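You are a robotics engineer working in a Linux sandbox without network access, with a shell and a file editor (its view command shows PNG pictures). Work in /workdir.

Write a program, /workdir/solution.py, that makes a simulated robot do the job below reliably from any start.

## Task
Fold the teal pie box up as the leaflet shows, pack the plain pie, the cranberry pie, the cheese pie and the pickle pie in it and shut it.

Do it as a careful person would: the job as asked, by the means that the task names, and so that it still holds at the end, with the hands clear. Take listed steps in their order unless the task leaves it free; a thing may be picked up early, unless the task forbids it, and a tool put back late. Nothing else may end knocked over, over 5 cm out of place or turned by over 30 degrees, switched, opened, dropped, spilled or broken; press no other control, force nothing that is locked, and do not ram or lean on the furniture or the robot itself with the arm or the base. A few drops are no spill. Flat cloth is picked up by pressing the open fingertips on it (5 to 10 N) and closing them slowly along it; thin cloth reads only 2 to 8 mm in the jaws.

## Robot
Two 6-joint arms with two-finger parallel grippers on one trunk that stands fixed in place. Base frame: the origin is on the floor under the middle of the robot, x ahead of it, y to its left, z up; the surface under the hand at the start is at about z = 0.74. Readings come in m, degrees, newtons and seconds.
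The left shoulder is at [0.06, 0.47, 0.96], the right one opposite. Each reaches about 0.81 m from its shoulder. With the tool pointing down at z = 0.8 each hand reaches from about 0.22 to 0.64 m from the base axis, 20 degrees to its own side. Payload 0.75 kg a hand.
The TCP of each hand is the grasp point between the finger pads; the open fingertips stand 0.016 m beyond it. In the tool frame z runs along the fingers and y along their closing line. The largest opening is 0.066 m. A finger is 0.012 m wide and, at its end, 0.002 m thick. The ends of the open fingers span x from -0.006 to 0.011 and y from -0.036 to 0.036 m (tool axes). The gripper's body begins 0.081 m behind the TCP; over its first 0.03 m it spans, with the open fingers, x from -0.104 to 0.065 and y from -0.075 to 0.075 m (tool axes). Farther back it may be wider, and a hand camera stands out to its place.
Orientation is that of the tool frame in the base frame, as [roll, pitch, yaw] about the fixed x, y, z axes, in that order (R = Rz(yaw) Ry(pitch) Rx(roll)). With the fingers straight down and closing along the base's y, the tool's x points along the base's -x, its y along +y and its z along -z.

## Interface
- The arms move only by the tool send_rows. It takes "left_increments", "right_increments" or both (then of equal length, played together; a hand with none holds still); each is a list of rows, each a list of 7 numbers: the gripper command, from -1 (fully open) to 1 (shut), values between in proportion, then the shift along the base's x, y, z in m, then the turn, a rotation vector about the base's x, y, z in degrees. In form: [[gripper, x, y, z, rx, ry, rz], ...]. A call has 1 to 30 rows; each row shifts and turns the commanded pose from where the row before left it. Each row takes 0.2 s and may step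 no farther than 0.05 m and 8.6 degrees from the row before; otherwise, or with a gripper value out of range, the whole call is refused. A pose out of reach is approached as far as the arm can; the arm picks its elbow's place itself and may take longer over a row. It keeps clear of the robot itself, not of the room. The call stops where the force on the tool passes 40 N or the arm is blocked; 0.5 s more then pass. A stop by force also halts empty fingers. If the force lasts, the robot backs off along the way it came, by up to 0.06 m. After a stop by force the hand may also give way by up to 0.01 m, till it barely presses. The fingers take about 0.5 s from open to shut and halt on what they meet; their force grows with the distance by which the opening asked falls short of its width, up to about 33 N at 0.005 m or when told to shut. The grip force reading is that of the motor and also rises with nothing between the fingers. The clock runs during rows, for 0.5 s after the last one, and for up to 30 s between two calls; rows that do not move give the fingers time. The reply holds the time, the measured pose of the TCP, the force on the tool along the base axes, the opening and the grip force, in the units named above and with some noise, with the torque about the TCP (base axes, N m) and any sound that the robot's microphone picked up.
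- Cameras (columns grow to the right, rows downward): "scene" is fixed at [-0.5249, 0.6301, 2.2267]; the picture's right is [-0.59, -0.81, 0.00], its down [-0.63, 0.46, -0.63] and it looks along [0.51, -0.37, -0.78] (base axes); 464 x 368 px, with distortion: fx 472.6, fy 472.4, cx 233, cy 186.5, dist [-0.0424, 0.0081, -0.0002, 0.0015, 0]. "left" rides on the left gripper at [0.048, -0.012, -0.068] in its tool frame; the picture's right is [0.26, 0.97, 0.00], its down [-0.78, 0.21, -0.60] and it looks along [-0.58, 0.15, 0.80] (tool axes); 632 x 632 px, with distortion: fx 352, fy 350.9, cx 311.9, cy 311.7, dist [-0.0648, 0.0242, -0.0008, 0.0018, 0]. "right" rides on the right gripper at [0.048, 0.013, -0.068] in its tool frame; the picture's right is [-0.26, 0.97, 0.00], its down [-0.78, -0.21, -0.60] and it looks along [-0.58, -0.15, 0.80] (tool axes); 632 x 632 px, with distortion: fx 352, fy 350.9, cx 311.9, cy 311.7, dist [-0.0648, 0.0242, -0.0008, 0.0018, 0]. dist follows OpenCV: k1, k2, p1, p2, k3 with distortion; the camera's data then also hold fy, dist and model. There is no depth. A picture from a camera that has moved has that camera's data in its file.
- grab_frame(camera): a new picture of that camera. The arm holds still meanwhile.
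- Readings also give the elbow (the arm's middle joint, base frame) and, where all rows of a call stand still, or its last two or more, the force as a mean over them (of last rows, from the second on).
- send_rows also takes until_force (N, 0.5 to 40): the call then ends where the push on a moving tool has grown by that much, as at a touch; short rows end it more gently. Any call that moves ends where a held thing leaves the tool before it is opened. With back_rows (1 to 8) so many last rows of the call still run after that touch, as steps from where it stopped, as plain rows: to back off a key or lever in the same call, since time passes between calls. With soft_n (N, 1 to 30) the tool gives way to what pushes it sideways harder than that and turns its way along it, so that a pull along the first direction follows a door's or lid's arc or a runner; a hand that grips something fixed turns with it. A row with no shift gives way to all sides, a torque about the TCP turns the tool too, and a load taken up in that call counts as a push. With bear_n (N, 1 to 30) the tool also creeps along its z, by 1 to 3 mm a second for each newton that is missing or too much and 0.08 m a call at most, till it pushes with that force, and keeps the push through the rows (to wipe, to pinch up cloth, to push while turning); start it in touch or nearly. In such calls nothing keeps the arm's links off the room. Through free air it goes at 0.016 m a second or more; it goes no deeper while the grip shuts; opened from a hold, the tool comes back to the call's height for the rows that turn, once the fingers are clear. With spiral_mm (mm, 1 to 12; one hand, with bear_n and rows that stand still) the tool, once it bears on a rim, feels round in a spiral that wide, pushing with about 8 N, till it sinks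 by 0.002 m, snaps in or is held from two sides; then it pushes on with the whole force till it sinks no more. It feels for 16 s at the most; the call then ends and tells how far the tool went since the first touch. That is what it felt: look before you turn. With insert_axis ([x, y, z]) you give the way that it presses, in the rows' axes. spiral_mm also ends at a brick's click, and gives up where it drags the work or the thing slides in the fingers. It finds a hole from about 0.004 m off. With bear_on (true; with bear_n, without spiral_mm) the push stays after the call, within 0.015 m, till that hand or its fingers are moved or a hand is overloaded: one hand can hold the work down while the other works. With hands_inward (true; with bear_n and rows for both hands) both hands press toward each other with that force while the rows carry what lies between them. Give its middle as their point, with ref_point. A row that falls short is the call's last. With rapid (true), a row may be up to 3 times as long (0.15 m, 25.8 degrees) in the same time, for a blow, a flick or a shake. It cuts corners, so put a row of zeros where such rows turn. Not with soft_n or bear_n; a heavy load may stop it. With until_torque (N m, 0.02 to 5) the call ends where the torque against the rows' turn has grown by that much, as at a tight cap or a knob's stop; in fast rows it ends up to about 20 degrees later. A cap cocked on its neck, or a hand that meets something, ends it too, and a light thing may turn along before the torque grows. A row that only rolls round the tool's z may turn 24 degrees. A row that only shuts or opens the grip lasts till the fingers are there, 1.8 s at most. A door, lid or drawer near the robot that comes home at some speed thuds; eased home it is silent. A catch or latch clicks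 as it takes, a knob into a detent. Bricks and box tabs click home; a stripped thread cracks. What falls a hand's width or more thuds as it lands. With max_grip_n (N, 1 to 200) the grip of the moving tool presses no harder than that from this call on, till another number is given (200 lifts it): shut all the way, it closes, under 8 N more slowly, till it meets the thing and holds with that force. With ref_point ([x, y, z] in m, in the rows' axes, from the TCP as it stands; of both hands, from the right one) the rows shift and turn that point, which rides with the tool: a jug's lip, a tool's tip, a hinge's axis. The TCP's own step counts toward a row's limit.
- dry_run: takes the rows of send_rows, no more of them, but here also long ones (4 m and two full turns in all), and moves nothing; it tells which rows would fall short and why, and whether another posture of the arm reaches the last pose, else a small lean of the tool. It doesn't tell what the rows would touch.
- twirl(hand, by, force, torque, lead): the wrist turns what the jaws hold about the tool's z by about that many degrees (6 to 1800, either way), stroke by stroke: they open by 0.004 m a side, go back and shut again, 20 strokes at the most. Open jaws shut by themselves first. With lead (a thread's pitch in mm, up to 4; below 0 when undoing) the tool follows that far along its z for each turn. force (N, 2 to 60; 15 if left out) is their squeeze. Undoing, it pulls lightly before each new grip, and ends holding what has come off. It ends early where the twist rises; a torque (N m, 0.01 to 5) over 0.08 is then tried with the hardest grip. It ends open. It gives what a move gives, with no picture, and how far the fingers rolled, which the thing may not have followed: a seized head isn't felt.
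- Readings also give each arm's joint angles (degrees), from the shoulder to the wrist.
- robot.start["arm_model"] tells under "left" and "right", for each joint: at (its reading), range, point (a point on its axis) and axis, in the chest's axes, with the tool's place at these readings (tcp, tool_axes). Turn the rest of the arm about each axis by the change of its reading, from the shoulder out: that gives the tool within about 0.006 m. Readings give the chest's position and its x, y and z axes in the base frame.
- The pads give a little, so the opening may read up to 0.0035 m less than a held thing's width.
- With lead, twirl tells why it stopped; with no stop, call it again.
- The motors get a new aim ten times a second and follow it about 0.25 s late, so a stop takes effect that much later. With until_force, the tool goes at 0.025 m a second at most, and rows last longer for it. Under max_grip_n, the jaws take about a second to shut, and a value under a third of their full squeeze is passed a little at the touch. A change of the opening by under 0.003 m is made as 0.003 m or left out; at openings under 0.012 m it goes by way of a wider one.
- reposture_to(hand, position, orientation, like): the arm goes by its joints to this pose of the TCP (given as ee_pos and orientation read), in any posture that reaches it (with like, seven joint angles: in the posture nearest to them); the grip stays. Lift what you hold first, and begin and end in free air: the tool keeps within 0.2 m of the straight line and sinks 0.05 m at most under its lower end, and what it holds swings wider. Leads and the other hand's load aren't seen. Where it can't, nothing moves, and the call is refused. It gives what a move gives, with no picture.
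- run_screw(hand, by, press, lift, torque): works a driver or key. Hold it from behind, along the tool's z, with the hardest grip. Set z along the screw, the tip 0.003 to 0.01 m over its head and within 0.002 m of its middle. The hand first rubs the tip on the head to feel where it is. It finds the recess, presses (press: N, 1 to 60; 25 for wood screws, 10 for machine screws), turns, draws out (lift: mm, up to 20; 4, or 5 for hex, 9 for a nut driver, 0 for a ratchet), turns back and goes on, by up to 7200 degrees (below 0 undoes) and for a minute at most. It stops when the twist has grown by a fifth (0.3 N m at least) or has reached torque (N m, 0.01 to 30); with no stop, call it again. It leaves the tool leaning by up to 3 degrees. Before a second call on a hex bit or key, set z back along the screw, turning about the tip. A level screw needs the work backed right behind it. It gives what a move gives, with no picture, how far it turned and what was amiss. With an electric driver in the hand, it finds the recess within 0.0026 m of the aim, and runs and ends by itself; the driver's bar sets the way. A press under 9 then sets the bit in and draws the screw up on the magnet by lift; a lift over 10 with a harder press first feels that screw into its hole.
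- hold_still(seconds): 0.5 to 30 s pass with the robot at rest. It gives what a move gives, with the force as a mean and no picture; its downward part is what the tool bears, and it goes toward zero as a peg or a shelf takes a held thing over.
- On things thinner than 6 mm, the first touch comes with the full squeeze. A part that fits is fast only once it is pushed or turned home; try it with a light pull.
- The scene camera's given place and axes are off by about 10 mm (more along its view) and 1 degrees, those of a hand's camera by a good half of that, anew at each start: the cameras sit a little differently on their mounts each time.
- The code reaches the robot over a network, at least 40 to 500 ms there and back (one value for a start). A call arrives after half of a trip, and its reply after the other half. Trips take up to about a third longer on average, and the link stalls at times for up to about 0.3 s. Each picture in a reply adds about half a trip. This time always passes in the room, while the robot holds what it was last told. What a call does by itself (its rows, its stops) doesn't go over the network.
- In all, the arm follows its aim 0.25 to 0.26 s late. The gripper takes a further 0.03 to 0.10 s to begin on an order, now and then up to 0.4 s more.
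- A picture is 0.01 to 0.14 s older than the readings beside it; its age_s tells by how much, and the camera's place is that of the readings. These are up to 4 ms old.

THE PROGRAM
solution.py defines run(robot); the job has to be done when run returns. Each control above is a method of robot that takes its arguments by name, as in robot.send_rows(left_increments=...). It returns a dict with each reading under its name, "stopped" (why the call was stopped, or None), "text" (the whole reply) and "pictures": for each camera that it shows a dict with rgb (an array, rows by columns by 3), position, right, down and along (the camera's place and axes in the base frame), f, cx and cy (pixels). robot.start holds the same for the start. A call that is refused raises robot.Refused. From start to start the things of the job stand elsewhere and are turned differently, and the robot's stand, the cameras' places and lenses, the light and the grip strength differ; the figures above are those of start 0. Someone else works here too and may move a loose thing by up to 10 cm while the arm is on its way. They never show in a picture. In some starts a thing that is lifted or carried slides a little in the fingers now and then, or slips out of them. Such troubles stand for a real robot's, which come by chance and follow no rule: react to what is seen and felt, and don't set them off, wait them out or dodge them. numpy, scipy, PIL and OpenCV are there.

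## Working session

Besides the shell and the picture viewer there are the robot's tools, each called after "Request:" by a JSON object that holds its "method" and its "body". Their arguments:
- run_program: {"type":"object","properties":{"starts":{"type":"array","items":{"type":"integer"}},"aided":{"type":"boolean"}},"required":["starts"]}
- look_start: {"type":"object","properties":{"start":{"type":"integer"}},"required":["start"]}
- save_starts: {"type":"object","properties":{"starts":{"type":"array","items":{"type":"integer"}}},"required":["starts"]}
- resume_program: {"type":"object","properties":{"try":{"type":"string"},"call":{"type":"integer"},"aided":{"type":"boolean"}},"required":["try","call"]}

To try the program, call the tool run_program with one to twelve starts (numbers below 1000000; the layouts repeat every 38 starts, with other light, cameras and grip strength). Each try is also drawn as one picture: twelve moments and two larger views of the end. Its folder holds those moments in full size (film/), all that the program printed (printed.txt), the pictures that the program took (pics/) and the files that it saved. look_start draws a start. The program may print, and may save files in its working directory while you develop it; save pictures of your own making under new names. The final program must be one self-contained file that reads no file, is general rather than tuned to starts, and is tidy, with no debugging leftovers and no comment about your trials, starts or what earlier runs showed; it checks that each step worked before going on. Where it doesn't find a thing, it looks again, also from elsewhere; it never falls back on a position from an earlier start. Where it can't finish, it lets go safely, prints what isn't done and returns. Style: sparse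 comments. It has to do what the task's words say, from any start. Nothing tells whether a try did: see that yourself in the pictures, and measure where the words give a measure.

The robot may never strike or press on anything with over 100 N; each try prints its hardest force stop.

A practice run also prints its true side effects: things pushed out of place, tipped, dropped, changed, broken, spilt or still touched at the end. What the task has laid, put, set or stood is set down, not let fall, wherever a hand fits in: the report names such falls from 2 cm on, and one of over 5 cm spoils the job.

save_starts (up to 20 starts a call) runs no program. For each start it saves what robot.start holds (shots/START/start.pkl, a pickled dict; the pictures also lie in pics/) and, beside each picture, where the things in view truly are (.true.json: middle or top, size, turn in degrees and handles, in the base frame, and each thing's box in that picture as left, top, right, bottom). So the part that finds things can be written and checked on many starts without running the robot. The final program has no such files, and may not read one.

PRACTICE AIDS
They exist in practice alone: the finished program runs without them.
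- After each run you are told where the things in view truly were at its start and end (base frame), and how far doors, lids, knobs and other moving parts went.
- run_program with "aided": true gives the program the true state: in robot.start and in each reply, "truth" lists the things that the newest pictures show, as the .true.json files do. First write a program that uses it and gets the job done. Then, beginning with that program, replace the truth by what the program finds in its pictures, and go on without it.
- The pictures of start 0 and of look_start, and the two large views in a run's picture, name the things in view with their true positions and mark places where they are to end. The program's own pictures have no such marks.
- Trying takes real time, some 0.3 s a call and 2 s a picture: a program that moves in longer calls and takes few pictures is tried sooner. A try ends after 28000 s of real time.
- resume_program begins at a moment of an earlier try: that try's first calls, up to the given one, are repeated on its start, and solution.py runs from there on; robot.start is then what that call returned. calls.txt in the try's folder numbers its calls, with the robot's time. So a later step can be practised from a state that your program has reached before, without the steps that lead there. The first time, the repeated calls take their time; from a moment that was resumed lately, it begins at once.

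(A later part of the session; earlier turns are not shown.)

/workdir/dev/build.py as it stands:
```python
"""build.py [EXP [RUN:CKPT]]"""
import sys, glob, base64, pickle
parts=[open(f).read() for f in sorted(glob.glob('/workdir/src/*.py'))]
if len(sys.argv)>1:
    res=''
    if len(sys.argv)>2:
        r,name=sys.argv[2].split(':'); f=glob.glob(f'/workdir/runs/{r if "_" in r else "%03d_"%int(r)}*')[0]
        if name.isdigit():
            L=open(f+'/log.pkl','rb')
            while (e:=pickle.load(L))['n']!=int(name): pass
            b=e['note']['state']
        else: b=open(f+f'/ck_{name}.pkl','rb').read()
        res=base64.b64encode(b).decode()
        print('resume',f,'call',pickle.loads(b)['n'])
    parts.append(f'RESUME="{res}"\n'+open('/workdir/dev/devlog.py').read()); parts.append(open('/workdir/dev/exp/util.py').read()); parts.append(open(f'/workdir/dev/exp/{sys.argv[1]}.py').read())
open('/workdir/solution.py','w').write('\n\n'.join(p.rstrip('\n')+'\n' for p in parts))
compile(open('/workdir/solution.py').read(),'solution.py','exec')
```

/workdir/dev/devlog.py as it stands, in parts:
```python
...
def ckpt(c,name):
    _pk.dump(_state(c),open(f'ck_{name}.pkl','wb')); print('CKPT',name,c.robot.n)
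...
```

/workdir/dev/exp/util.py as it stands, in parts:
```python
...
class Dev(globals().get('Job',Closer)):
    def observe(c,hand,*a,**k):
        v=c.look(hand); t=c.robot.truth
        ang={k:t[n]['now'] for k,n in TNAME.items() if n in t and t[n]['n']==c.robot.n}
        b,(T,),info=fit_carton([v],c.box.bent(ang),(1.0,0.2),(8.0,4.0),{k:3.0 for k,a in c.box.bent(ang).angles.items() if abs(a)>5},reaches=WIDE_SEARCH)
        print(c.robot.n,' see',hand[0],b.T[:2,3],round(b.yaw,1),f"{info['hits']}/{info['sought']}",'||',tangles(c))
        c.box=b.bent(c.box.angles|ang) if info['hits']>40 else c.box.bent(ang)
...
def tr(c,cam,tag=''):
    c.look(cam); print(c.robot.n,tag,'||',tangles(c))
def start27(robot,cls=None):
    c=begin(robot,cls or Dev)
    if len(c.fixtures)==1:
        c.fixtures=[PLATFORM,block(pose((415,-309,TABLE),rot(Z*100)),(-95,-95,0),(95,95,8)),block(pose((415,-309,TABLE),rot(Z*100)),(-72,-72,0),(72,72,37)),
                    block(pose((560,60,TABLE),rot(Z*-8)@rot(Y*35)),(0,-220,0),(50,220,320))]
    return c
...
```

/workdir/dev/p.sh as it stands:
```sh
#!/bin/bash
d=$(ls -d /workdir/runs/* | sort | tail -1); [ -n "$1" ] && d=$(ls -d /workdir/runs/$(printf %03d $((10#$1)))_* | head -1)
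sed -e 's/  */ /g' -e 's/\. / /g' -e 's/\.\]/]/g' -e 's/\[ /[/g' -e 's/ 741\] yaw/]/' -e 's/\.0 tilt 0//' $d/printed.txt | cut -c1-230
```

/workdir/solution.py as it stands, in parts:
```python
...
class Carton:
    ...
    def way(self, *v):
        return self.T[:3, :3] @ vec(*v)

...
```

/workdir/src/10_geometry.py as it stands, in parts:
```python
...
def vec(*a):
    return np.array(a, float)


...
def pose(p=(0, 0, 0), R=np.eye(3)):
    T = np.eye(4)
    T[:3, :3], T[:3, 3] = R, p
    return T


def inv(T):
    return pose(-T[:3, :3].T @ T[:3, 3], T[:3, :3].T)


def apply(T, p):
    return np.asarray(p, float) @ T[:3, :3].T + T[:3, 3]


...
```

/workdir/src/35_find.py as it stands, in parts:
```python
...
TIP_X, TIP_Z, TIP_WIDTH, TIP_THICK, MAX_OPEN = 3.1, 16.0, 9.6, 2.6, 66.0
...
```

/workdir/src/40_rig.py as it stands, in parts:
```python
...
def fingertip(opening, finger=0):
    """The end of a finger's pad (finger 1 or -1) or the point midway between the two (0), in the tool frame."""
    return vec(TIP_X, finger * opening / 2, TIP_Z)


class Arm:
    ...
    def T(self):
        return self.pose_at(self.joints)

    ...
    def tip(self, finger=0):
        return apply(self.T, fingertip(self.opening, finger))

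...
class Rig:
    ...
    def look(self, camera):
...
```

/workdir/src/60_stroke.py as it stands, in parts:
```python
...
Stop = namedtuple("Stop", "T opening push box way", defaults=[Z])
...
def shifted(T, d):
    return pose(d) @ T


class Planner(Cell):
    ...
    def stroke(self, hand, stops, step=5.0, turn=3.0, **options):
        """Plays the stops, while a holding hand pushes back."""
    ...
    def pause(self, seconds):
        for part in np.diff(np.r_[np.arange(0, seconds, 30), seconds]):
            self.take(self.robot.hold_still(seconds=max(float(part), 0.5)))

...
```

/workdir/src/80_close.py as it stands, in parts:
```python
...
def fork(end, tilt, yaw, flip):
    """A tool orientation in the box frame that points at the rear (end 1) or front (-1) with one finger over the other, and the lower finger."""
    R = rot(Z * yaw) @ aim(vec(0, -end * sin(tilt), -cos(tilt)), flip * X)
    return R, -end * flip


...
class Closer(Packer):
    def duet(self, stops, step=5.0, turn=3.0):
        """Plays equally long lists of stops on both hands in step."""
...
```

Request:
{"method": "resume_program", "body": {"try": "052_start27", "call": 539, "aided": true}}

```text
start 27: the program ran to its end; ended at 1772 s after 134 calls; force stops 0; side effects: pie box lid is still touched; picture: runs/053_start27/film.png
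truly, at the start (base frame, m): teal pie box middle [0.365, 0.06, 0.741], turned -12.0 degrees; plain pie middle [0.466, -0.345, 0.76], turned 100.0 degrees; teal pie box inside top [0.366, 0.062, 0.743], turned -12.0 degrees; cranberry pie middle [0.45, -0.258, 0.76], turned 140.0 degrees; cheese pie middle [0.379, -0.36, 0.76], turned -180.0 degrees; pickle pie middle [0.363, -0.274, 0.76], turned -140.0 degrees; teal pie box left front ear middle [0.235, -0.032, 0.741], turned to -0.0 degrees (shut 90.0, open 0.0); teal pie box left side middle [0.258, 0.082, 0.741], turned to 0.0 degrees (shut 90.0, open 0.0); teal pie box front wall middle [0.342, -0.052, 0.741], turned to -0.0 degrees (shut 90.0, open 0.0); teal pie box wall top middle [0.337, -0.077, 0.741], turned to 0.0 degrees (shut 90.0, open 0.0); teal pie box inner wall middle [0.332, -0.102, 0.741], turned to 0.0 degrees (shut 90.0, open 0.0); pie tray middle [0.415, -0.309, 0.744], turned 100.0 degrees; teal pie box right front ear middle [0.449, -0.076, 0.741], turned to -0.0 degrees (shut 90.0, open 0.0); teal pie box left back ear middle [0.281, 0.194, 0.741], turned to 0.0 degrees (shut 90.0, open 0.0); teal pie box right side middle [0.472, 0.039, 0.741], turned to 0.0 degrees (shut 90.0, open 0.0); teal pie box back wall middle [0.388, 0.172, 0.741], turned to -0.0 degrees (shut 90.0, open 0.0)
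truly, at the end (base frame, m): plain pie middle [0.466, -0.345, 0.76], turned 100.0 degrees; teal pie box lid flap middle [0.412, -0.08, 0.842], turned to -24.9 degrees (shut 90.0, open 0.0); teal pie box lid middle [0.41, 0.018, 0.808], turned to 79.6 degrees (shut 90.0, open 0.0); teal pie box left lid wing middle [0.329, 0.009, 0.792], turned to 93.2 degrees (shut 90.0, open 0.0); teal pie box right lid wing middle [0.491, 0.012, 0.792], turned to 92.4 degrees (shut 90.0, open 0.0); teal pie box back wall middle [0.408, 0.1, 0.764], turned to 85.7 degrees (shut 90.0, open 0.0); teal pie box left side middle [0.323, 0.005, 0.764], turned to 89.6 degrees (shut 90.0, open 0.0); teal pie box right side middle [0.497, 0.008, 0.764], turned to 89.6 degrees (shut 90.0, open 0.0); pie box leaflet middle [0.679, 0.113, 0.873], turned -100.0 degrees; pie tray middle [0.415, -0.309, 0.744], turned 100.0 degrees
truly, parts that move: teal pie box left front ear turns from 90 (shut) to 0 (open) degrees: -0 at the start, -0 to 89.8 on the way, 89.6 at the end; teal pie box left side turns from 90 (shut) to 0 (open) degrees: 0 at the start, 0 to 89.7 on the way, 89.6 at the end; teal pie box front wall turns from 90 (shut) to 0 (open) degrees: -0 at the start, -0 to 90.6 on the way, 89.3 at the end; teal pie box wall top turns from 90 (shut) to 0 (open) degrees: 0 at the start, 0 to 88.6 on the way, 88.6 at the end; teal pie box inner wall turns from 90 (shut) to 0 (open) degrees: 0 at the start, 0 to 98.4 on the way, 90.5 at the end; teal pie box right front ear turns from 90 (shut) to 0 (open) degrees: -0 at the start, -0 to 89.6 on the way, 89.6 at the end; teal pie box left back ear turns from 90 (shut) to 0 (open) degrees: 0 at the start, 0 to 90.1 on the way, 90 at the end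; teal pie box right side turns from 90 (shut) to 0 (open) degrees: 0 at the start, 0 to 89.6 on the way, 89.6 at the end
4.1  34.5] [189.4  95.7] | [-95.   34.5] [-95.   34.5] || 
588 [197.5  34.8] [172.5  95.8] | [-94.7  34.6] [-94.7  34.6] || back=41 box=399,53,-1
591 [169.6  33. ] [144.7  94. ] | [-93.4  34.5] [-93.4  34.5] || bear-=86 bear+=86 back=53 lid=17 box=399,54,-1
594 [142.   32.7] [117.   93.7] | [-91.5  34.3] [-91.5  34.3] || bear-=88 bear+=88 back=68 lid=20 box=399,55,-1
597 [111.  33.] [86.6 94.2] | [-88.9  35.1] [-88.9  35.1] || bear-=89 bear+=89 back=86 lid=25 box=398,58,-1
600 [95.2 33. ] [70.4 94. ] | [-91.9  35.6] [-91.9  35.6] || bear-=90 bear+=90 front=91 back=91 lid=28 box=405,54,-1
603 [94.9 31.8] [62.1 89. ] | [-92.1  35.6] [-92.1  35.6] || lid=38
606 [94.8 32.7] [54.2 84.6] | [-92.2  35.6] [-92.2  35.6] || lid=48
609 [94.6 31.8] [47.4 77.8] | [-92.5  35.7] [-92.5  35.7] || lid=58 box=405,54,0
612 [93.2 32. ] [40.7 71.8] | [-93.9  35.5] [-93.9  35.5] || lid=66 box=405,52,1
615 [93.3 32.3] [36.9 66.5] | [-94.2  35.1] [-94.2  35.1] || front=90 back=90 lid=72
617  see r [399.5  54.1] 1.2 54/75 || front=89 box=405,52,0
CKPT ajar 618
620  see r [404.6  53.6] 1.1 121/145 || box=405,51,0
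623 [93.6 32.2] [37.1 66.2] | [-97.2 143.7] [-122.7  118.2] || 
626 [93.5 32.1] [37.  66.1] | [-71.1 117.7] [-96.3  92. ] || 
629 [93.4 32.1] [36.9 66.1] | [-66.3 111.3] [-91.6  85.7] || 
632 [93.3 32. ] [36.8 66. ] | [-63.  108.3] [-88.5  82.6] || flap=71
635 [90.8 32.3] [34.4 66.3] | [-56.8 108.2] [-82.3  82.1] || back=86 lid=82 flap=62 box=405,47,1
638 [91.6 31.7] [35.2 65.7] | [-55.9 105.4] [-81.7  79.1] || lid=84 wing+=94 box=406,47,1/1
641 [92.8 31.8] [36.3 65.8] | [-54.  105.3] [-80.1  79. ] || lid=86 flap=61 box=409,48,2/3
644 [92.8 31.9] [36.4 65.9] | [-55.4  96.9] [-81.8  70.8] || lid=87 flap=55 box=409,48,2/1
647 [92.7 32. ] [36.3 66. ] | [-56.6  87.2] [-83.3  61.6] || back=87 lid=89 wing-=94 flap=43 box=409,49,3
650 [92.8 32. ] [36.4 66. ] | [-55.9  82.3] [-82.5  57.2] || lid=90 flap=27 box=410,49,3
653 [91.8 31. ] [35.2 64.6] | [-46.1  72.2] [-84.1  56.5] || front=90 back=91 lid=86 flap=32 box=407,35,2
656 [92.2 30.6] [35.5 64.2] | [-48.   69.6] [-103.9   55.2] || front=89 lid=87 flap=26 box=411,15,1
659 [92.5 30.2] [35.8 63.8] | [-45.4  66.2] [-105.1   52.4] || front=90 back=90 lid=88 flap=10 box=412,14,1
662 [92.9 30. ] [36.1 63.4] | [-44.   56.2] [-103.4   42.3] || side-=90 side+=90 ridge=89 inner=90 back=88 lid=94 flap=-70
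665 left off || lid=95 wing+=93 flap=-68
669 off || front=89 back=86 lid=82 wing-=93 wing+=92 flap=-25 box=410,7,1
673 later || lid=80
```

```bash
cd /workdir && dev/p.sh 53 | head -24; ls runs/053_start27 runs/053_start27/pics | head -100 | tr '\n' ' '
```

```text
PLAN 0.83 left at [111, 204, 166] z [-42, -46, -78] y [0, 86, -51] ease 18 hold [-1, 5] z [11, 39, -91] y [97, -26]
542 see l [398.4 53.9] -1.4 191/254 || side-=89 side+=89 fear-=90 bear-=85 bear+=85 front=89 ridge=81 inner=98 back=43 box=399,51,-1
546 open 1.9 lag [-0.4 -2.1 0.4] F 7 || bear-=84 bear+=84 back=41 lid=18 wing-=96 wing+=123
550 see l [400.4 53.9] -0.8 160/177 || bear-=85 bear+=85 back=42 lid=17 wing+=70
CKPT bwing+ 550
PLAN 0.57 left at [87, 201, 164] z [-32, -77, -55] y [-77, 55, -33] ease 17 hold [-1, 5] z [11, 39, -91] y [97, -26]
553 see l [399.7 52.7] -0.9 203/296 || fear+=90
555 ! stopped in row 2 (left hand): the held thing left the tool; the commanded pose is now the measured one
556 ! stopped in row 4 (left hand): the held thing left the tool; the commanded pose is now the measured one
558 open 10.9 lag [-2.6 -3.9 1 ] F 11 || bear-=84 bear+=84 back=41 lid=18 wing+=162
562 see l [398.3 52.5] -0.9 205/300 || bear-=85 bear+=85 back=42 box=399,52,-1
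CKPT cwing+ 562
PLAN 0.63 left at [-38, 231, 210] z [34, -48, -81] y [0, 86, -51] ease 15 hold [-1, 5] z [11, 39, -91] y [97, -26]
566 see l [399.6 53.6] -0.9 157/194 || lid=17 wing-=95 wing+=95
570 open 1.9 lag [1 0.6 -1 ] F 9 || bear-=84 back=37 lid=25 flap=103
574 see l [399.7 54.5] -1.0 140/158 || bear+=84 back=39 lid=16 flap=58
CKPT bflap 574
581 see r [399.5 54.7] -0.5 106/128 || 
585 [214.1 34.5] [189.4 95.7] | [-95 34.5] [-95 34.5] || 
588 [197.5 34.8] [172.5 95.8] | [-94.7 34.6] [-94.7 34.6] || back=41 box=399,53,-1
591 [169.6 33 ] [144.7 94 ] | [-93.4 34.5] [-93.4 34.5] || bear-=86 bear+=86 back=53 lid=17 box=399,54,-1
594 [142 32.7] [117 93.7] | [-91.5 34.3] [-91.5 34.3] || bear-=88 bear+=88 back=68 lid=20 box=399,55,-1
597 [111 33] [86.6 94.2] | [-88.9 35.1] [-88.9 35.1] || bear-=89 bear+=89 back=86 lid=25 box=398,58,-1
600 [95.2 33 ] [70.4 94 ] | [-91.9 35.6] [-91.9 35.6] || bear-=90 bear+=90 front=91 back=91 lid=28 box=405,54,-1
runs/053_start27: calls.txt ck_ajar.pkl ck_bflap.pkl ck_bwing+.pkl ck_cwing+.pkl film film.png log.pkl pics printed.txt solution.py  runs/053_start27/pics: 615_left.json 615_left.png 618_left.json 618_left.png 623_left.json 623_left.png 627_left.json 627_left.png 630_left.json 630_left.png 635_left.json 635_left.png 639_left.json 639_left.png 643_left.json 643_left.png 647_left.json 647_left.png 652_left.json 652_left.png 659_right.json 659_right.png 662_left.json 662_left.png 663_right.json 663_right.png 665_left.json 665_left.png 666_right.json 666_right.png 668_left.json 668_left.png 669_right.json 669_right.png 671_left.json 671_left.png 672_right.json 672_right.png 674_left.json 674_left.png 675_right.json 675_right.png 677_left.json 677_left.png 678_right.json 678_right.png 680_left.json 680_left.png 681_right.json 681_right.png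 683_left.json 683_left.png 684_right.json 684_right.png 686_left.json 686_left.png 687_right.json 687_right.png 689_left.json 689_left.png 690_right.json 690_right.png 692_left.json 692_left.png 693_right.json 693_right.png 695_right.json 695_right.png 696_scene.json 696_scene.png 698_right.json 698_right.png 700_left.json 700_left.png 701_right.json 701_right.png 703_left.json 703_left.png 704_right.json 704_right.png 706_left.json 706_left.png 707_right.json 707_right.png 709_left.json 709_left.png 
```

View /workdir/runs/053_start27/film.png

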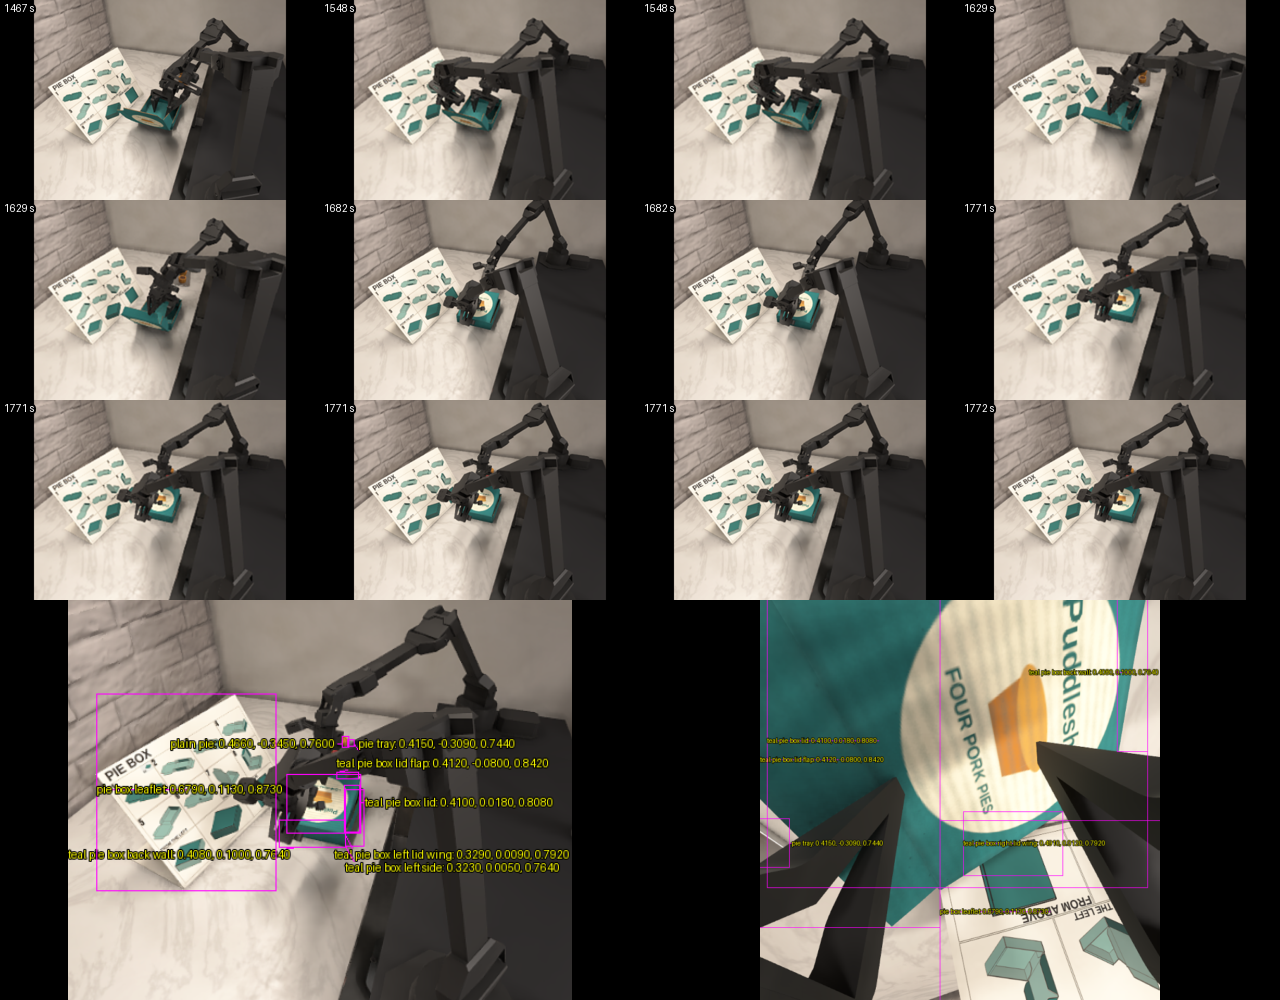

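```bash
cd /workdir
cat > dev/exp/e2.py <<'EOF'
def tips(c,h): return ' '.join(str(apply(inv(c.box.T),c[h].tip(f))[1:]) for f in ((1,-1) if c[h].opening>9 else (0,)))
def horn(box,u,yaw,flip,tilt,y,z,force):
    R,low=fork(-1,tilt,yaw,flip)
    return Stop(box.T@pose(vec(u,y,z)-R@fingertip(2*TIP_THICK,-low),R),0,box.way(0,force,0),box)
def rear(box,u,yaw,flip,tilt,fy,fz,y=93,z=36):
    R,low=fork(1,tilt,yaw*tilt/70,flip)
    return Stop(box.T@pose(vec(u,y,z)-R@fingertip(MAX_OPEN,low),R),MAX_OPEN,box.way(0,-fy,-fz),box)
def run(robot):
    c=start27(robot); A,B='left','right'
    c[A].finger=-1; c[B].finger=0
    c.stroke(B,[horn(c.box,0,0,-1,32,-135,62,0)]); c.observe(B); b=c.box
    ea,eb=np.zeros(3),np.zeros(3)
    for tilt,y,f,lt,fz in ((30,-115,0,29,3),(30,-100,1.5,29,3),(30,-90,3,29,3),(34,-82,4.5,29,4),(40,-76,6,29,5),(42,-75,6,29,6),(42,-75,6,26,8),(42,-75,6,23,10),(42,-76,6,20,12),(42,-78,6,17,12),(42,-86,3,15,11),(42,-110,0,14,10),(42,-130,0,10,12),(42,-130,0,8,15)):
        r,h=rear(b,0,0,-1,lt,f+1,fz),horn(b,0,0,-1,tilt,y,56,f)
        c.duet({A:[r._replace(T=shifted(r.T,ea))],B:[h._replace(T=shifted(h.T,eb))]},step=4)
        la,lb=c[A].lag-ea,c[B].lag-eb
        c.look(A); tr(c,B,f"{tips(c,A)} | {tips(c,B)} e {ea[1:]} {eb[1:]}")
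        ea=np.clip(ea+0.6*la*[0,1,1],[-9,-9,-12],[9,5,5]); eb=np.clip(eb+0.6*(lb-la*[0,1,0])*[0,1,1],-5,12)
    c.pause(20); ckpt(c,'pressed')
    c.stroke(A,[rear(b,0,0,-1,10,0,0,98,40),rear(b,0,0,-1,14,0,0,110,70),rear(b,0,0,-1,30,0,0,150,130)])
    c.look(A); tr(c,B,'off'); c.pause(30); c.look(A); c.look('scene'); tr(c,B,'later')
EOF
python3 dev/build.py e2 53:ajar; grep -n "" runs/053_start27/calls.txt | sed -n '1,3p'; tail -3 runs/053_start27/calls.txt; grep -n "scene" runs/053_start27/calls.txt
```

```text
resume /workdir/runs/053_start27 call 618
1:1 4.6 s send_rows
2:2 4.8 s grab_frame
3:3 8.4 s send_rows
671 1771.1 s grab_frame
672 1771.3 s grab_frame
673 1771.6 s grab_frame
```

Request:
{"method": "resume_program", "body": {"try": "053_start27", "call": 618, "aided": true}}

```text
start 27: the program ran to its end; ended at 1769 s after 52 calls; force stops 0; side effects: none; picture: runs/054_start27/film.png
truly, at the start (base frame, m): teal pie box middle [0.365, 0.06, 0.741], turned -12.0 degrees; plain pie middle [0.466, -0.345, 0.76], turned 100.0 degrees; teal pie box inside top [0.366, 0.062, 0.743], turned -12.0 degrees; cranberry pie middle [0.45, -0.258, 0.76], turned 140.0 degrees; cheese pie middle [0.379, -0.36, 0.76], turned -180.0 degrees; pickle pie middle [0.363, -0.274, 0.76], turned -140.0 degrees; teal pie box left front ear middle [0.235, -0.032, 0.741], turned to -0.0 degrees (shut 90.0, open 0.0); teal pie box left side middle [0.258, 0.082, 0.741], turned to 0.0 degrees (shut 90.0, open 0.0); teal pie box front wall middle [0.342, -0.052, 0.741], turned to -0.0 degrees (shut 90.0, open 0.0); teal pie box wall top middle [0.337, -0.077, 0.741], turned to 0.0 degrees (shut 90.0, open 0.0); teal pie box inner wall middle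 [0.332, -0.102, 0.741], turned to 0.0 degrees (shut 90.0, open 0.0); pie tray middle [0.415, -0.309, 0.744], turned 100.0 degrees; teal pie box right front ear middle [0.449, -0.076, 0.741], turned to -0.0 degrees (shut 90.0, open 0.0); teal pie box left back ear middle [0.281, 0.194, 0.741], turned to 0.0 degrees (shut 90.0, open 0.0); teal pie box right side middle [0.472, 0.039, 0.741], turned to 0.0 degrees (shut 90.0, open 0.0); teal pie box back wall middle [0.388, 0.172, 0.741], turned to -0.0 degrees (shut 90.0, open 0.0)
truly, at the end (base frame, m): teal pie box middle [0.399, 0.047, 0.742], turned 1.0 degrees; teal pie box inside top [0.399, 0.049, 0.743], turned 1.0 degrees; cranberry pie middle [0.45, -0.258, 0.76], turned 140.0 degrees; pickle pie middle [0.363, -0.274, 0.76], turned -140.0 degrees; teal pie box wall top middle [0.4, -0.041, 0.787], turned to 80.8 degrees (shut 90.0, open 0.0); teal pie box front wall middle [0.4, -0.044, 0.764], turned to 89.4 degrees (shut 90.0, open 0.0); teal pie box inner wall middle [0.4, -0.037, 0.765], turned to 98.2 degrees (shut 90.0, open 0.0); teal pie box lid flap middle [0.4, -0.034, 0.762], turned to 88.0 degrees (shut 90.0, open 0.0); teal pie box back wall middle [0.398, 0.139, 0.764], turned to 89.9 degrees (shut 90.0, open 0.0); teal pie box lid middle [0.399, 0.052, 0.783], turned to 92.3 degrees (shut 90.0, open 0.0); teal pie box right lid wing middle [0.48, 0.051, 0.766], turned to 94.7 degrees (shut 90.0, open 0.0); teal pie box right side middle [0.486, 0.048, 0.764], turned to 89.4 degrees (shut 90.0, open 0.0); teal pie box left lid wing middle [0.319, 0.049, 0.766], turned to 95.4 degrees (shut 90.0, open 0.0); teal pie box left side middle [0.313, 0.046, 0.764], turned to 89.4 degrees (shut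 90.0, open 0.0); pie tray middle [0.415, -0.309, 0.744], turned 100.0 degrees; pie box leaflet middle [0.679, 0.113, 0.873], turned -100.0 degrees
truly, parts that move: teal pie box left front ear turns from 90 (shut) to 0 (open) degrees: -0 at the start, -0 to 90.9 on the way, 89.6 at the end; teal pie box left side turns from 90 (shut) to 0 (open) degrees: 0 at the start, 0 to 89.4 on the way, 89.4 at the end; teal pie box front wall turns from 90 (shut) to 0 (open) degrees: -0 at the start, -0 to 89.4 on the way, 89.4 at the end; teal pie box wall top turns from 90 (shut) to 0 (open) degrees: 0 at the start, 0 to 80.8 on the way, 80.8 at the end; teal pie box inner wall turns from 90 (shut) to 0 (open) degrees: 0 at the start, 0 to 98.4 on the way, 98.2 at the end; teal pie box right front ear turns from 90 (shut) to 0 (open) degrees: -0 at the start, -0 to -0 on the way, -0 at the end; teal pie box left back ear turns from 90 (shut) to 0 (open) degrees: 0 at the start, 0 to 90.1 on the way, 90 at the end; teal pie box right side turns from 90 (shut) to 0 (open) degrees: 0 at the start, 0 to 89.4 on the way, 89.4 at the end
620  see r [399.5  53.9] 0.9 61/95 || side-=89 side+=89 bear-=90 bear+=90 front=89 ridge=81 inner=98 back=90 lid=72 wing-=95 wing+=95 flap=58 box=405,51,0
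623 [92.5 32.9] [34.8 64.7] | [-117.5   55.6] e [0. 0.] [0. 0.] || lid=74 box=404,50,1
626 [88. 36.] [30.5 68. ] | [-102.6   54.4] e [0.3 2. ] [-0.1 -0.5] || lid=70 flap=71 box=402,45,1
629 [89.2 37.2] [31.8 69.6] | [-94.8  55. ] e [3.3 1.9] [-2.9 -0.3] || back=89 flap=83 box=401,45,1
632 [89.4 38.4] [32.  70.8] | [-84.5  55.3] e [5. 1.] [-3.5 -0.5] || lid=68 flap=96
635 [87.7 37.1] [30.6 70. ] | [-79.1  52.7] e [ 5.  -0.7] [-5. -1.] || back=90 flap=104 box=399,44,0
638 [87.3 36.7] [30.2 69.7] | [-78.1  52.4] e [ 5.  -1.9] [-5. -0.] || back=91 flap=105
641 [86.8 36. ] [28.  65.7] | [-79.2  50.7] e [ 5.  -2.9] [-5.   1.1] || back=90 lid=74 flap=114
644 [87.  34.1] [26.8 60.8] | [-78.9  51.1] e [ 5.  -3.4] [-5.   3.3] || lid=78 flap=120
647 [88.2 36.6] [26.5 59.7] | [-80.3  51. ] e [ 5.  -2.8] [-5.   5.2] || back=91 lid=79 flap=119
650 [88.1 36.6] [25.7 56.8] | [-84.2  49.3] e [ 5.  -3.5] [-5.   7.1] || lid=81 flap=117 box=399,43,0
653 [89.7 29.2] [26.  46.3] | [-86.9  67.7] e [ 5.  -4.4] [-5.  10.1] || back=90 lid=92 box=399,45,1
656 [95.5 31.7] [31.4 46.8] | [-116.    57.7] e [ 5.  -0.4] [-5.  2.] || box=398,49,1
659 [96.4 35.7] [31.5 46.4] | [-132.6   54.1] e [3.7 2.7] [-1.2 -0. ] || back=91
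662 [96.1 38.4] [31.3 46.4] | [-130.4   54.7] e [1.7 3.3] [1.2 0.1] || 
CKPT pressed 663
666 off || back=90 flap=88 box=399,47,1
670 later ||
```

```bash
cd /workdir
cp dev/exp/e2.py dev/exp/close54.py; cat src/30_vision.py src/35_find.py dev/lib.py
```

```text
# ---------------------------------------------------------------- pictures

class View:
    """An undistorted picture with the camera's pose."""

    def __init__(self, picture):
        rgb = np.ascontiguousarray(picture["rgb"][..., :3])
        self.f, self.c = vec(picture["f"], picture.get("fy", picture["f"])), vec(picture["cx"], picture["cy"])
        K = np.array([[self.f[0], 0, self.c[0]], [0, self.f[1], self.c[1]], [0, 0, 1]])
        self.rgb = cv2.undistort(rgb, K, np.asarray(picture.get("dist", np.zeros(5)), float))
        axes = np.stack([picture["right"], picture["down"], picture["along"]], 1)
        self.T = pose(np.asarray(picture["position"]) * 1000, Rotation.from_matrix(axes).as_matrix())
        smooth = cv2.GaussianBlur(self.rgb.astype(np.float32), (0, 0), 0.7)
        grey = smooth.mean(-1)
        plain = (grey > np.percentile(grey, 70)) & (np.ptp(smooth, axis=-1) < 0.25 * grey) & (grey < 250)
        if plain.sum() > 3000:
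            white = np.median(smooth[plain], 0)
            smooth *= white.mean() / white
        self.colour = smooth
        self.grey = smooth.mean(-1)
        self.chroma = (smooth[..., 1] + smooth[..., 2]) / 2 - smooth[..., 0]
        self.teal = self.chroma / (self.grey + 12)
        self.hidden = np.zeros(self.grey.shape, np.uint8)

    def hide(self, points, margin):
        """Marks what a convex thing covers."""
        points = points[(points - self.T[:3, 3]) @ self.T[:3, 2] > 8]
        if len(points) > 2:
            hull = cv2.convexHull(np.clip(self.project(points), -9000, 9000).astype(np.int32))
            cv2.fillPoly(self.hidden, [hull], 1)
            cv2.polylines(self.hidden, [hull], True, 1, 2 * margin)

    def project(self, P, T=None):
        p = apply(inv(self.T if T is None else T), P)
        return p[..., :2] / np.maximum(p[..., 2:], 1e-3) * self.f + self.c

    def rays(self, u, T=None):
        u = np.asarray(u, float)
        d = np.concatenate([(u - self.c) / self.f, np.ones_like(u[..., :1])], -1)
        return unit(d @ (self.T if T is None else T)[:3, :3].T)

    def on_plane(self, u, z):
        d = self.rays(u)
        return self.T[:3, 3] + d * ((z - self.T[2, 3]) / d[..., 2:])

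    def inside(self, u, margin=3):
        return ((u > margin) & (u < vec(*self.grey.shape[::-1]) - 1 - margin)).all(-1)


def sample(image, u):
    return map_coordinates(image, [u[..., 1], u[..., 0]], order=1, mode="nearest")


def visible_edges(view, T, frames):
    """The points at which a camera at T sees teal end: place, pixel, outward normal, panel and whether the teal stops there."""
    F = frames[EDGE_OWNER]
    P = np.einsum("nij,nj->ni", F[:, :3, :3], EDGE_POINTS) + F[:, :3, 3]
    out, up = np.einsum("nij,nj->ni", F[:, :3, :3], EDGE_NORMALS), F[:, :3, 2]
    u = view.project(P, T)
    keep = view.inside(u, 8) & ((P - T[:3, 3]) @ T[:3, 2] > 25)
    keep[keep] = sample(view.hidden, u[keep]) == 0
    P, out, up, owner, cut = (np.concatenate([a[keep], a[keep]]) for a in (P, out, up, EDGE_OWNER, EDGE_CUT))
    up[:len(up) // 2] *= -1
    P = P + up * CARD / 2
    u, sight = view.project(P, T), unit(T[:3, 3] - P)
    n = unit(view.project(P + np.cross(up, out), T) - u)[:, ::-1] * [1, -1]
    width = ((view.project(P - up * CARD, T) - u) * n).sum(1)
    front = (sight * up).sum(1) > 0.05
    rim = cut & ((sight * out).sum(1) > 0) & (np.abs(width) > np.where(front, 1.8, 3.0))
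    n *= np.sign(np.where(rim, width, ((view.project(P + out, T) - u) * n).sum(1)))[:, None]
    P, u, n, owner, rim = (a[front | rim] for a in (P, u, n, owner, rim))
    depth = np.linalg.norm(P - T[:3, 3], axis=1)
    near, far, own, within = (first_hit(frames, T[:3, 3], view.rays(u + n * k, T))[0] for k in (2.5, 7, -1, -3.5))
    clear = (near > depth + 8) & (np.isinf(near) == np.isinf(far)) & (far > depth + 8)
    keep = (own > depth - 5) & np.isfinite(own + within) & (clear | rim & (near > depth - 3))
    return P[keep], u[keep], n[keep], owner[keep], (np.isinf(near) | rim)[keep]


def find_edges(view, u, n, free, reach):
    """How many pixels along its normal each edge really lies, and how far that is to be trusted."""
    k = np.arange(-reach - 3, reach + 3.01, 0.5)
    S = u[:, None] + n[:, None] * k[None, :, None]
    chroma, teal, grey = sample(view.chroma, S), sample(view.teal, S), sample(view.grey, S)
    seen = view.inside(S, 4) & (sample(view.hidden, S) == 0)
    card_within = teal[:, 1:-11] > 0.25
    drop = (chroma[:, 4:-8] - chroma[:, 8:-4]) / (chroma[:, 1:-11].clip(0) + 12)
    outer = drop.clip(0, 0.7) * (card_within & (np.minimum(teal[:, 9:-3], teal[:, 12:]) < 0.55 * teal[:, 1:-11]))
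    step = np.abs(grey[:, 7:-5] - grey[:, 5:-7]) / (grey[:, 6:-6] + 20)
    inner = 4 * step * (card_within & (teal[:, 11:-1] > 0.25))
    profile = np.where(free[:, None], chroma[:, 4:-8] - chroma[:, 8:-4], step)
    peak = (profile >= np.roll(profile, 1, 1)) & (profile >= np.roll(profile, -1, 1))
    score = np.where(free[:, None], outer, inner) * peak * seen[:, :-12] * seen[:, 12:] / (1 + (k[6:-6] / (reach + 2)) ** 2)
    i, j = np.arange(len(u)), score.argmax(1)
    found = (score[i, j] > 0.12) & (j > 0) & (j < score.shape[1] - 1)
    j = np.clip(j, 1, score.shape[1] - 2)
    a, b, c = (profile[i, j + d] for d in (-1, 0, 1))
    offset = k[6:-6][j] + 0.5 * np.clip(0.5 * (a - c) / np.minimum(a - 2 * b + c, -1e-6), -1, 1)
    return offset, found * np.where(free, 1.0, 0.2)


def fit_carton(views, carton, camera_sd=(3.0, 1.0), place_sd=(5.0, 3.0), angle_sd=None, reaches=(24, 16, 10, 6, 4, 3, 3)):
    """Fits the carton, and each camera's pose, to the edges in the pictures. Returns the carton, the poses and details."""
    angle_sd = angle_sd or {}
    sd = np.r_[place_sd[0], place_sd[0], place_sd[1], [angle_sd.get(c, 0.05) for c in CREASES],
               np.tile(np.repeat(camera_sd, 3), len(views))]
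    m = 3 + len(CREASES)
    x = np.zeros(len(sd))

    def state():
        c = carton.bent({name: carton.angles[name] + d for name, d in zip(CREASES, x[3:m])})
        c.T = pose(c.T[:3, 3] + [x[0], x[1], 0], rot(Z * x[2]) @ c.T[:3, :3])
        return c, [pose(v.T[:3, 3] + d[:3], rot(d[3:]) @ v.T[:3, :3]) for v, d in zip(views, x[m:].reshape(-1, 6))]

    for reach in reaches:
        now, cameras = state()
        by_name = now.frames()
        frames = np.array(list(by_name.values()))
        axes = np.array([by_name[c][:3, :3] @ PANELS[c][2] for c in CREASES])
        pivots = np.array([apply(by_name[c], vec(*PANELS[c][1], 0)) for c in CREASES])
        rows = []
        for i, (view, T) in enumerate(zip(views, cameras)):
            P, u, n, owner, free = visible_edges(view, T, frames)
            offset, weight = find_edges(view, u, n, free, reach)
            p = apply(inv(T), P)
            g = n * view.f / p[:, 2:]
            g = np.c_[g, -(g * p[:, :2]).sum(1) / p[:, 2]] @ T[:3, :3].T
            J = np.zeros((len(P), len(x)))
            J[:, :2], J[:, 2] = g[:, :2], np.radians(np.cross(P - now.T[:3, 3], g)[:, 2])
            J[:, 3:m] = np.radians((np.cross(axes, P[:, None] - pivots) * g[:, None]).sum(-1)) * MOVED_BY[owner]
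            J[:, m + 6 * i:m + 6 * i + 6] = -np.c_[g, np.radians(np.cross(P - T[:3, 3], g))]
            rows.append((J, offset, weight, owner, np.full(len(P), i)))
        J, offset, weight, owner, source = (np.concatenate(a) for a in zip(*rows))
        dx, scale = np.zeros(len(x)), 0.25 * reach + 0.3
        for width in (3 * scale, 1.5 * scale, scale, scale):
            w = weight / (1 + ((offset - J @ dx) / width) ** 2) ** 2 / (2.5 * scale) ** 2
            H = J.T @ (J * w[:, None]) + np.diag(sd ** -2.0)
            dx = np.linalg.solve(H, J.T @ (w * offset) - x / sd ** 2)
        x += dx
    good = (weight > 0) & (np.abs(offset - J @ dx) < 1.5)
    cov = np.linalg.inv(H)
    now, cameras = state()
    return now, cameras, {
        "hits": int(good.sum()), "found": int((weight > 0).sum()), "sought": len(weight), "cov": cov,
        "score": float((weight * good).sum()),
        "view_hits": np.bincount(source[good], minlength=len(views)),
        "panel_hits": dict(zip(NAMES, np.bincount(owner[good], minlength=len(NAMES)))),
        "angle_sd": dict(zip(CREASES, np.sqrt(np.diag(cov))[3:m])),
    }
# ---------------------------------------------------------------- finding the fingers and the blank

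TIP_X, TIP_Z, TIP_WIDTH, TIP_THICK, MAX_OPEN = 3.1, 16.0, 9.6, 2.6, 66.0
NOMINAL_MOUNT = {"left": pose((47.3, -12.7, -67.6), rot((-31.15, -23.98, 72.44))),
                 "right": pose((47.3, 12.6, -67.2), rot((-25.66, -33.37, 100.8)))}
MOUNT_SD = vec(4.0, 4.0, 5.5, 0.4, 0.4, 0.4)


def _finger_lines():
    a, b = TIP_X - TIP_WIDTH / 2, TIP_X + TIP_WIDTH / 2
    lines = ((vec(b, 35.35, TIP_Z), vec(0.206, 0.425, -1), np.arange(2, 36, 2.0)),
             (vec(a, 32.73, TIP_Z), vec(-0.362, 0.101, -1), np.arange(2, 50, 2.0)),
             (vec(a, 32.73, TIP_Z), X, np.arange(1.5, 8.6, 0.5)))
    both = [((p + d * k) * [1, s, 1], d * [1, s, 1]) for s in (-1, 1) for p, d, ks in lines for k in ks]
    return np.array([p for p, _ in both]), np.array([d for _, d in both])


FINGER_POINTS, FINGER_WAYS = _finger_lines()


def mounted(hand, d):
    return pose(NOMINAL_MOUNT[hand][:3, 3] + d[:3], rot(d[3:]) @ NOMINAL_MOUNT[hand][:3, :3])


def fit_mount(hand, views):
    """The camera's offset on its hand from the outline of the open fingers, with its information matrix."""
    P = FINGER_POINTS
    core = np.c_[P[:, 0] * 0 + TIP_X, np.sign(P[:, 1]) * (34 + (18 - P[:, 2]) * 0.25), P[:, 2] - 2]
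    darkest = np.max([v.grey for v in views], 0)
    view = views[0]

    def outline(d):
        T = mounted(hand, d)
        u = view.project(P, T)
        n = unit(view.project(P + 0.1 * FINGER_WAYS, T) - u)[:, ::-1] * [1, -1]
        return u, n * np.sign(((u - view.project(core, T)) * n).sum(1))[:, None]

    shade, n = np.log(cv2.GaussianBlur(darkest, (0, 0), 2.5) + 10), outline(np.zeros(6))[1]
    steps = np.arange(-16, 16.1, 1.0)
    shifts = np.stack(np.meshgrid(steps, steps, steps[::2]), -1).reshape(-1, 3)
    u = view.project(P[::3] - shifts[:, None], NOMINAL_MOUNT[hand])
    contrast = np.minimum(sample(shade, u + 3 * n[::3]) - sample(shade, u - 3 * n[::3]), 0.8).mean(1)
    d = np.r_[shifts[contrast.argmax()], 0, 0, 0]
    for reach in (8, 5, 3, 3):
        u, n = outline(d)
        k = np.arange(-reach - 4, reach + 4.01, 0.5)
        g = sample(darkest, u[:, None] + n[:, None] * k[None, :, None])
        rise = (g[:, 9:-7] - g[:, 7:-9]) * (g[:, :-16] < 0.6 * g[:, 16:])
        peak = rise * (rise > 0.6 * rise.max(1, keepdims=True))
        offset = (peak * k[8:-8]).sum(1) / (peak.sum(1) + 1e-6)
        found = (rise.max(1) > 8) & view.inside(u, 10)
        J = np.stack([((outline(d + 0.01 * e)[0] - u) * n).sum(1) / 0.01 for e in np.eye(6)], 1)
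        step, scale = np.zeros(6), 0.15 * reach
        for _ in range(4):
            w = found / (1 + ((offset - J @ step) / scale) ** 2) / (3 * scale) ** 2
            H = J.T @ (J * w[:, None]) + np.diag(MOUNT_SD ** -2.0)
            step = np.linalg.solve(H, J.T @ (w * offset) - d / MOUNT_SD ** 2)
        d = d + step
    if (found & (np.abs(offset - J @ step) < 0.7)).mean() < 0.6:
        return np.zeros(6), np.diag(MOUNT_SD ** -2.0)
    return d, np.linalg.inv(np.linalg.inv(H) + np.diag(vec(0.2, 0.2, 0.4, 0.05, 0.05, 0.05) ** 2))


CELL = 5.0
GRID = np.stack(np.meshgrid(np.arange(-50, 850, CELL), np.arange(-500, 750, CELL), [TABLE + CARD], indexing="ij"), -1)[:, :, 0]


def table_map(view):
    """The table seen from above: 1 where it is teal, -1 where it is bare, 0 where the picture does not tell."""
    u = view.project(GRID)
    seen = view.inside(u) & ((GRID - view.T[:3, 3]) @ view.T[:3, 2] > 30)
    teal, grey = sample(view.teal, u), sample(view.grey, u)
    bright = grey > 0.45 * np.percentile(view.grey, 90)
    return (seen * (((teal > 0.28) & (grey > 35)) * 1.0 - ((teal < 0.15) & bright))).astype(np.float32)


def blank_guesses(evidence, yaws, count):
    """The best places of the flat blank in a table map, as (score, x, y, yaw)."""
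    half, found = 76, []
    for yaw in yaws:
        shape = np.zeros((2 * half + 1,) * 2, np.uint8)
        for outline in OUTLINES:
            corners = (outline - [0, 80]) @ rot(Z * yaw)[:2, :2].T / CELL + half
            cv2.fillPoly(shape, [np.round(corners[:, ::-1] * 8).astype(np.int32)], 1, shift=3)
        kernel = 2.0 * shape - cv2.dilate(shape, np.ones((9, 9), np.uint8))
        score = cv2.filter2D(evidence, -1, kernel.astype(np.float32), borderType=cv2.BORDER_CONSTANT)
        i = np.unravel_index(score.argmax(), score.shape)
        found.append((score[i], *(GRID[i] - rot(Z * yaw) @ vec(0, 80, 0))[:2], yaw))
    best = []
    for guess in sorted(found, reverse=True):
        if all(abs(wrap(guess[3] - other[3])) > 20 for other in best):
            best.append(guess)
    return best[:count]


WIDE_SEARCH = (44, 34, 24, 16, 10, 6, 4, 3, 3)


def sight_blank(view, yaws, count=1):
    """The camera's pose relative to the flat blank, with the details of the fit; None if the blank is not made out."""
    fits = []
    for _, x, y, yaw in blank_guesses(table_map(view), yaws, count):
        carton, (T,), info = fit_carton([view], Carton(x, y, yaw), (15.0, 4.0), (0.01, 0.01), reaches=WIDE_SEARCH)
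        fits.append((info["hits"], inv(carton.T) @ T, carton, info))
    hits, relative, carton, info = max(fits, key=lambda f: f[0])
    return (relative, carton, info) if hits > 70 and hits > 0.8 * info["found"] else None
import glob as _g, pickle, json, sys, os
for _f in sorted(_g.glob('/workdir/src/*.py')): exec(compile(open(_f).read(),_f,'exec'))
np.set_printoptions(precision=2,suppress=True,linewidth=170)
def lastrun(k=-1): return sorted(_g.glob('/workdir/runs/*'),key=lambda s:int(os.path.basename(s).split('_')[0]))[k]
def rundir(n): return _g.glob(f'/workdir/runs/{int(n):03d}_*')[0]
def loadlog(d):
    out=[]
    with open(d+'/log.pkl','rb') as f:
        while True:
            try: out.append(pickle.load(f))
            except EOFError: break
    for e in out:
        for c in e['reply'].get('pictures',{}).values():
            if c['rgb'].ndim==1: c['rgb']=cv2.imdecode(c['rgb'],1)
    return out
def truth_of(s):
    T={}
    for cam in ['left','scene','right']:
        for t in json.load(open(f'/workdir/shots/{s}/pics/000_{cam}.true.json'))['things']: T[t['name']]=t
    return T
def rd(r,h): return pose(np.array(r[h+'_ee_pos'])*1000,Rotation.from_euler('xyz',r[h+'_orientation'],degrees=True).as_matrix())
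def draw(view,carton,T=None,tag=''):
    T=view.T if T is None else T
    im=view.rgb[...,::-1].copy(); P,u,n,o,free=visible_edges(view,T,np.array(list(carton.frames().values())))
    for a,f in zip(u,free): cv2.circle(im,tuple(np.round(a*8).astype(int)),8,(0,0,255) if f else (0,255,255),-1,cv2.LINE_AA,3)
    im[view.hidden>0]=im[view.hidden>0]*0.7+[50,0,0]
    cv2.putText(im,str(tag),(5,im.shape[0]-10),0,0.8,(0,255,255),2)
    return im
def montage(ims,cols,w,name='m'):
    ims=[cv2.resize(i,(w,int(w*i.shape[0]/i.shape[1])),interpolation=cv2.INTER_AREA if w<i.shape[1] else cv2.INTER_CUBIC) for i in ims]
    H=max(i.shape[0] for i in ims); ims=[np.pad(i,((0,H-i.shape[0]),(0,0),(0,0))) for i in ims]
    while len(ims)%cols: ims.append(np.zeros_like(ims[0]))
    cv2.imwrite(f'/workdir/view/{name}.png',np.vstack([np.hstack(ims[i:i+cols]) for i in range(0,len(ims),cols)]))
TP=np.load('/workdir/dev/truepose.npy')*[1000,1000,180/np.pi]
TNAME={'side-':'left side','side+':'right side','fear-':'left front ear','fear+':'right front ear','bear-':'left back ear','bear+':'right back ear','front':'front wall','ridge':'wall top','inner':'inner wall','back':'back wall','lid':'lid','wing-':'left lid wing','wing+':'right lid wing','flap':'lid flap'}
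def views_of(run,which=None):
    """(n, camera, view with the model's pose, truth dict so far, note)"""
    last,truth=None,{}
    for e in loadlog(rundir(run) if not isinstance(run,str) else run):
        r=e['reply']
        for t in r.get('truth',[]) or []: truth[t['name'].replace('teal pie box ','')]=dict(t,n=e['n'])
        if 'left_ee_pos' in r: last=r
        if e['name']=='grab_frame' and (which is None or e['n'] in which):
            h=e['kw']['camera']; v=View(r['pictures'][h])
            if h in HANDS: A=Arm(h,last); A.errors=e['note'][h]['errors']; v.T=A.T@e['note'][h]['mount']; v.arm=A
            for g in HANDS:
                A=Arm(g,last); A.errors=e['note'][g]['errors']; A.cover(v,g==h)
            yield e['n'],h,v,dict(truth),e['note']
def tang(truth): return {k:truth[n]['now'] for k,n in TNAME.items() if n in truth}
```

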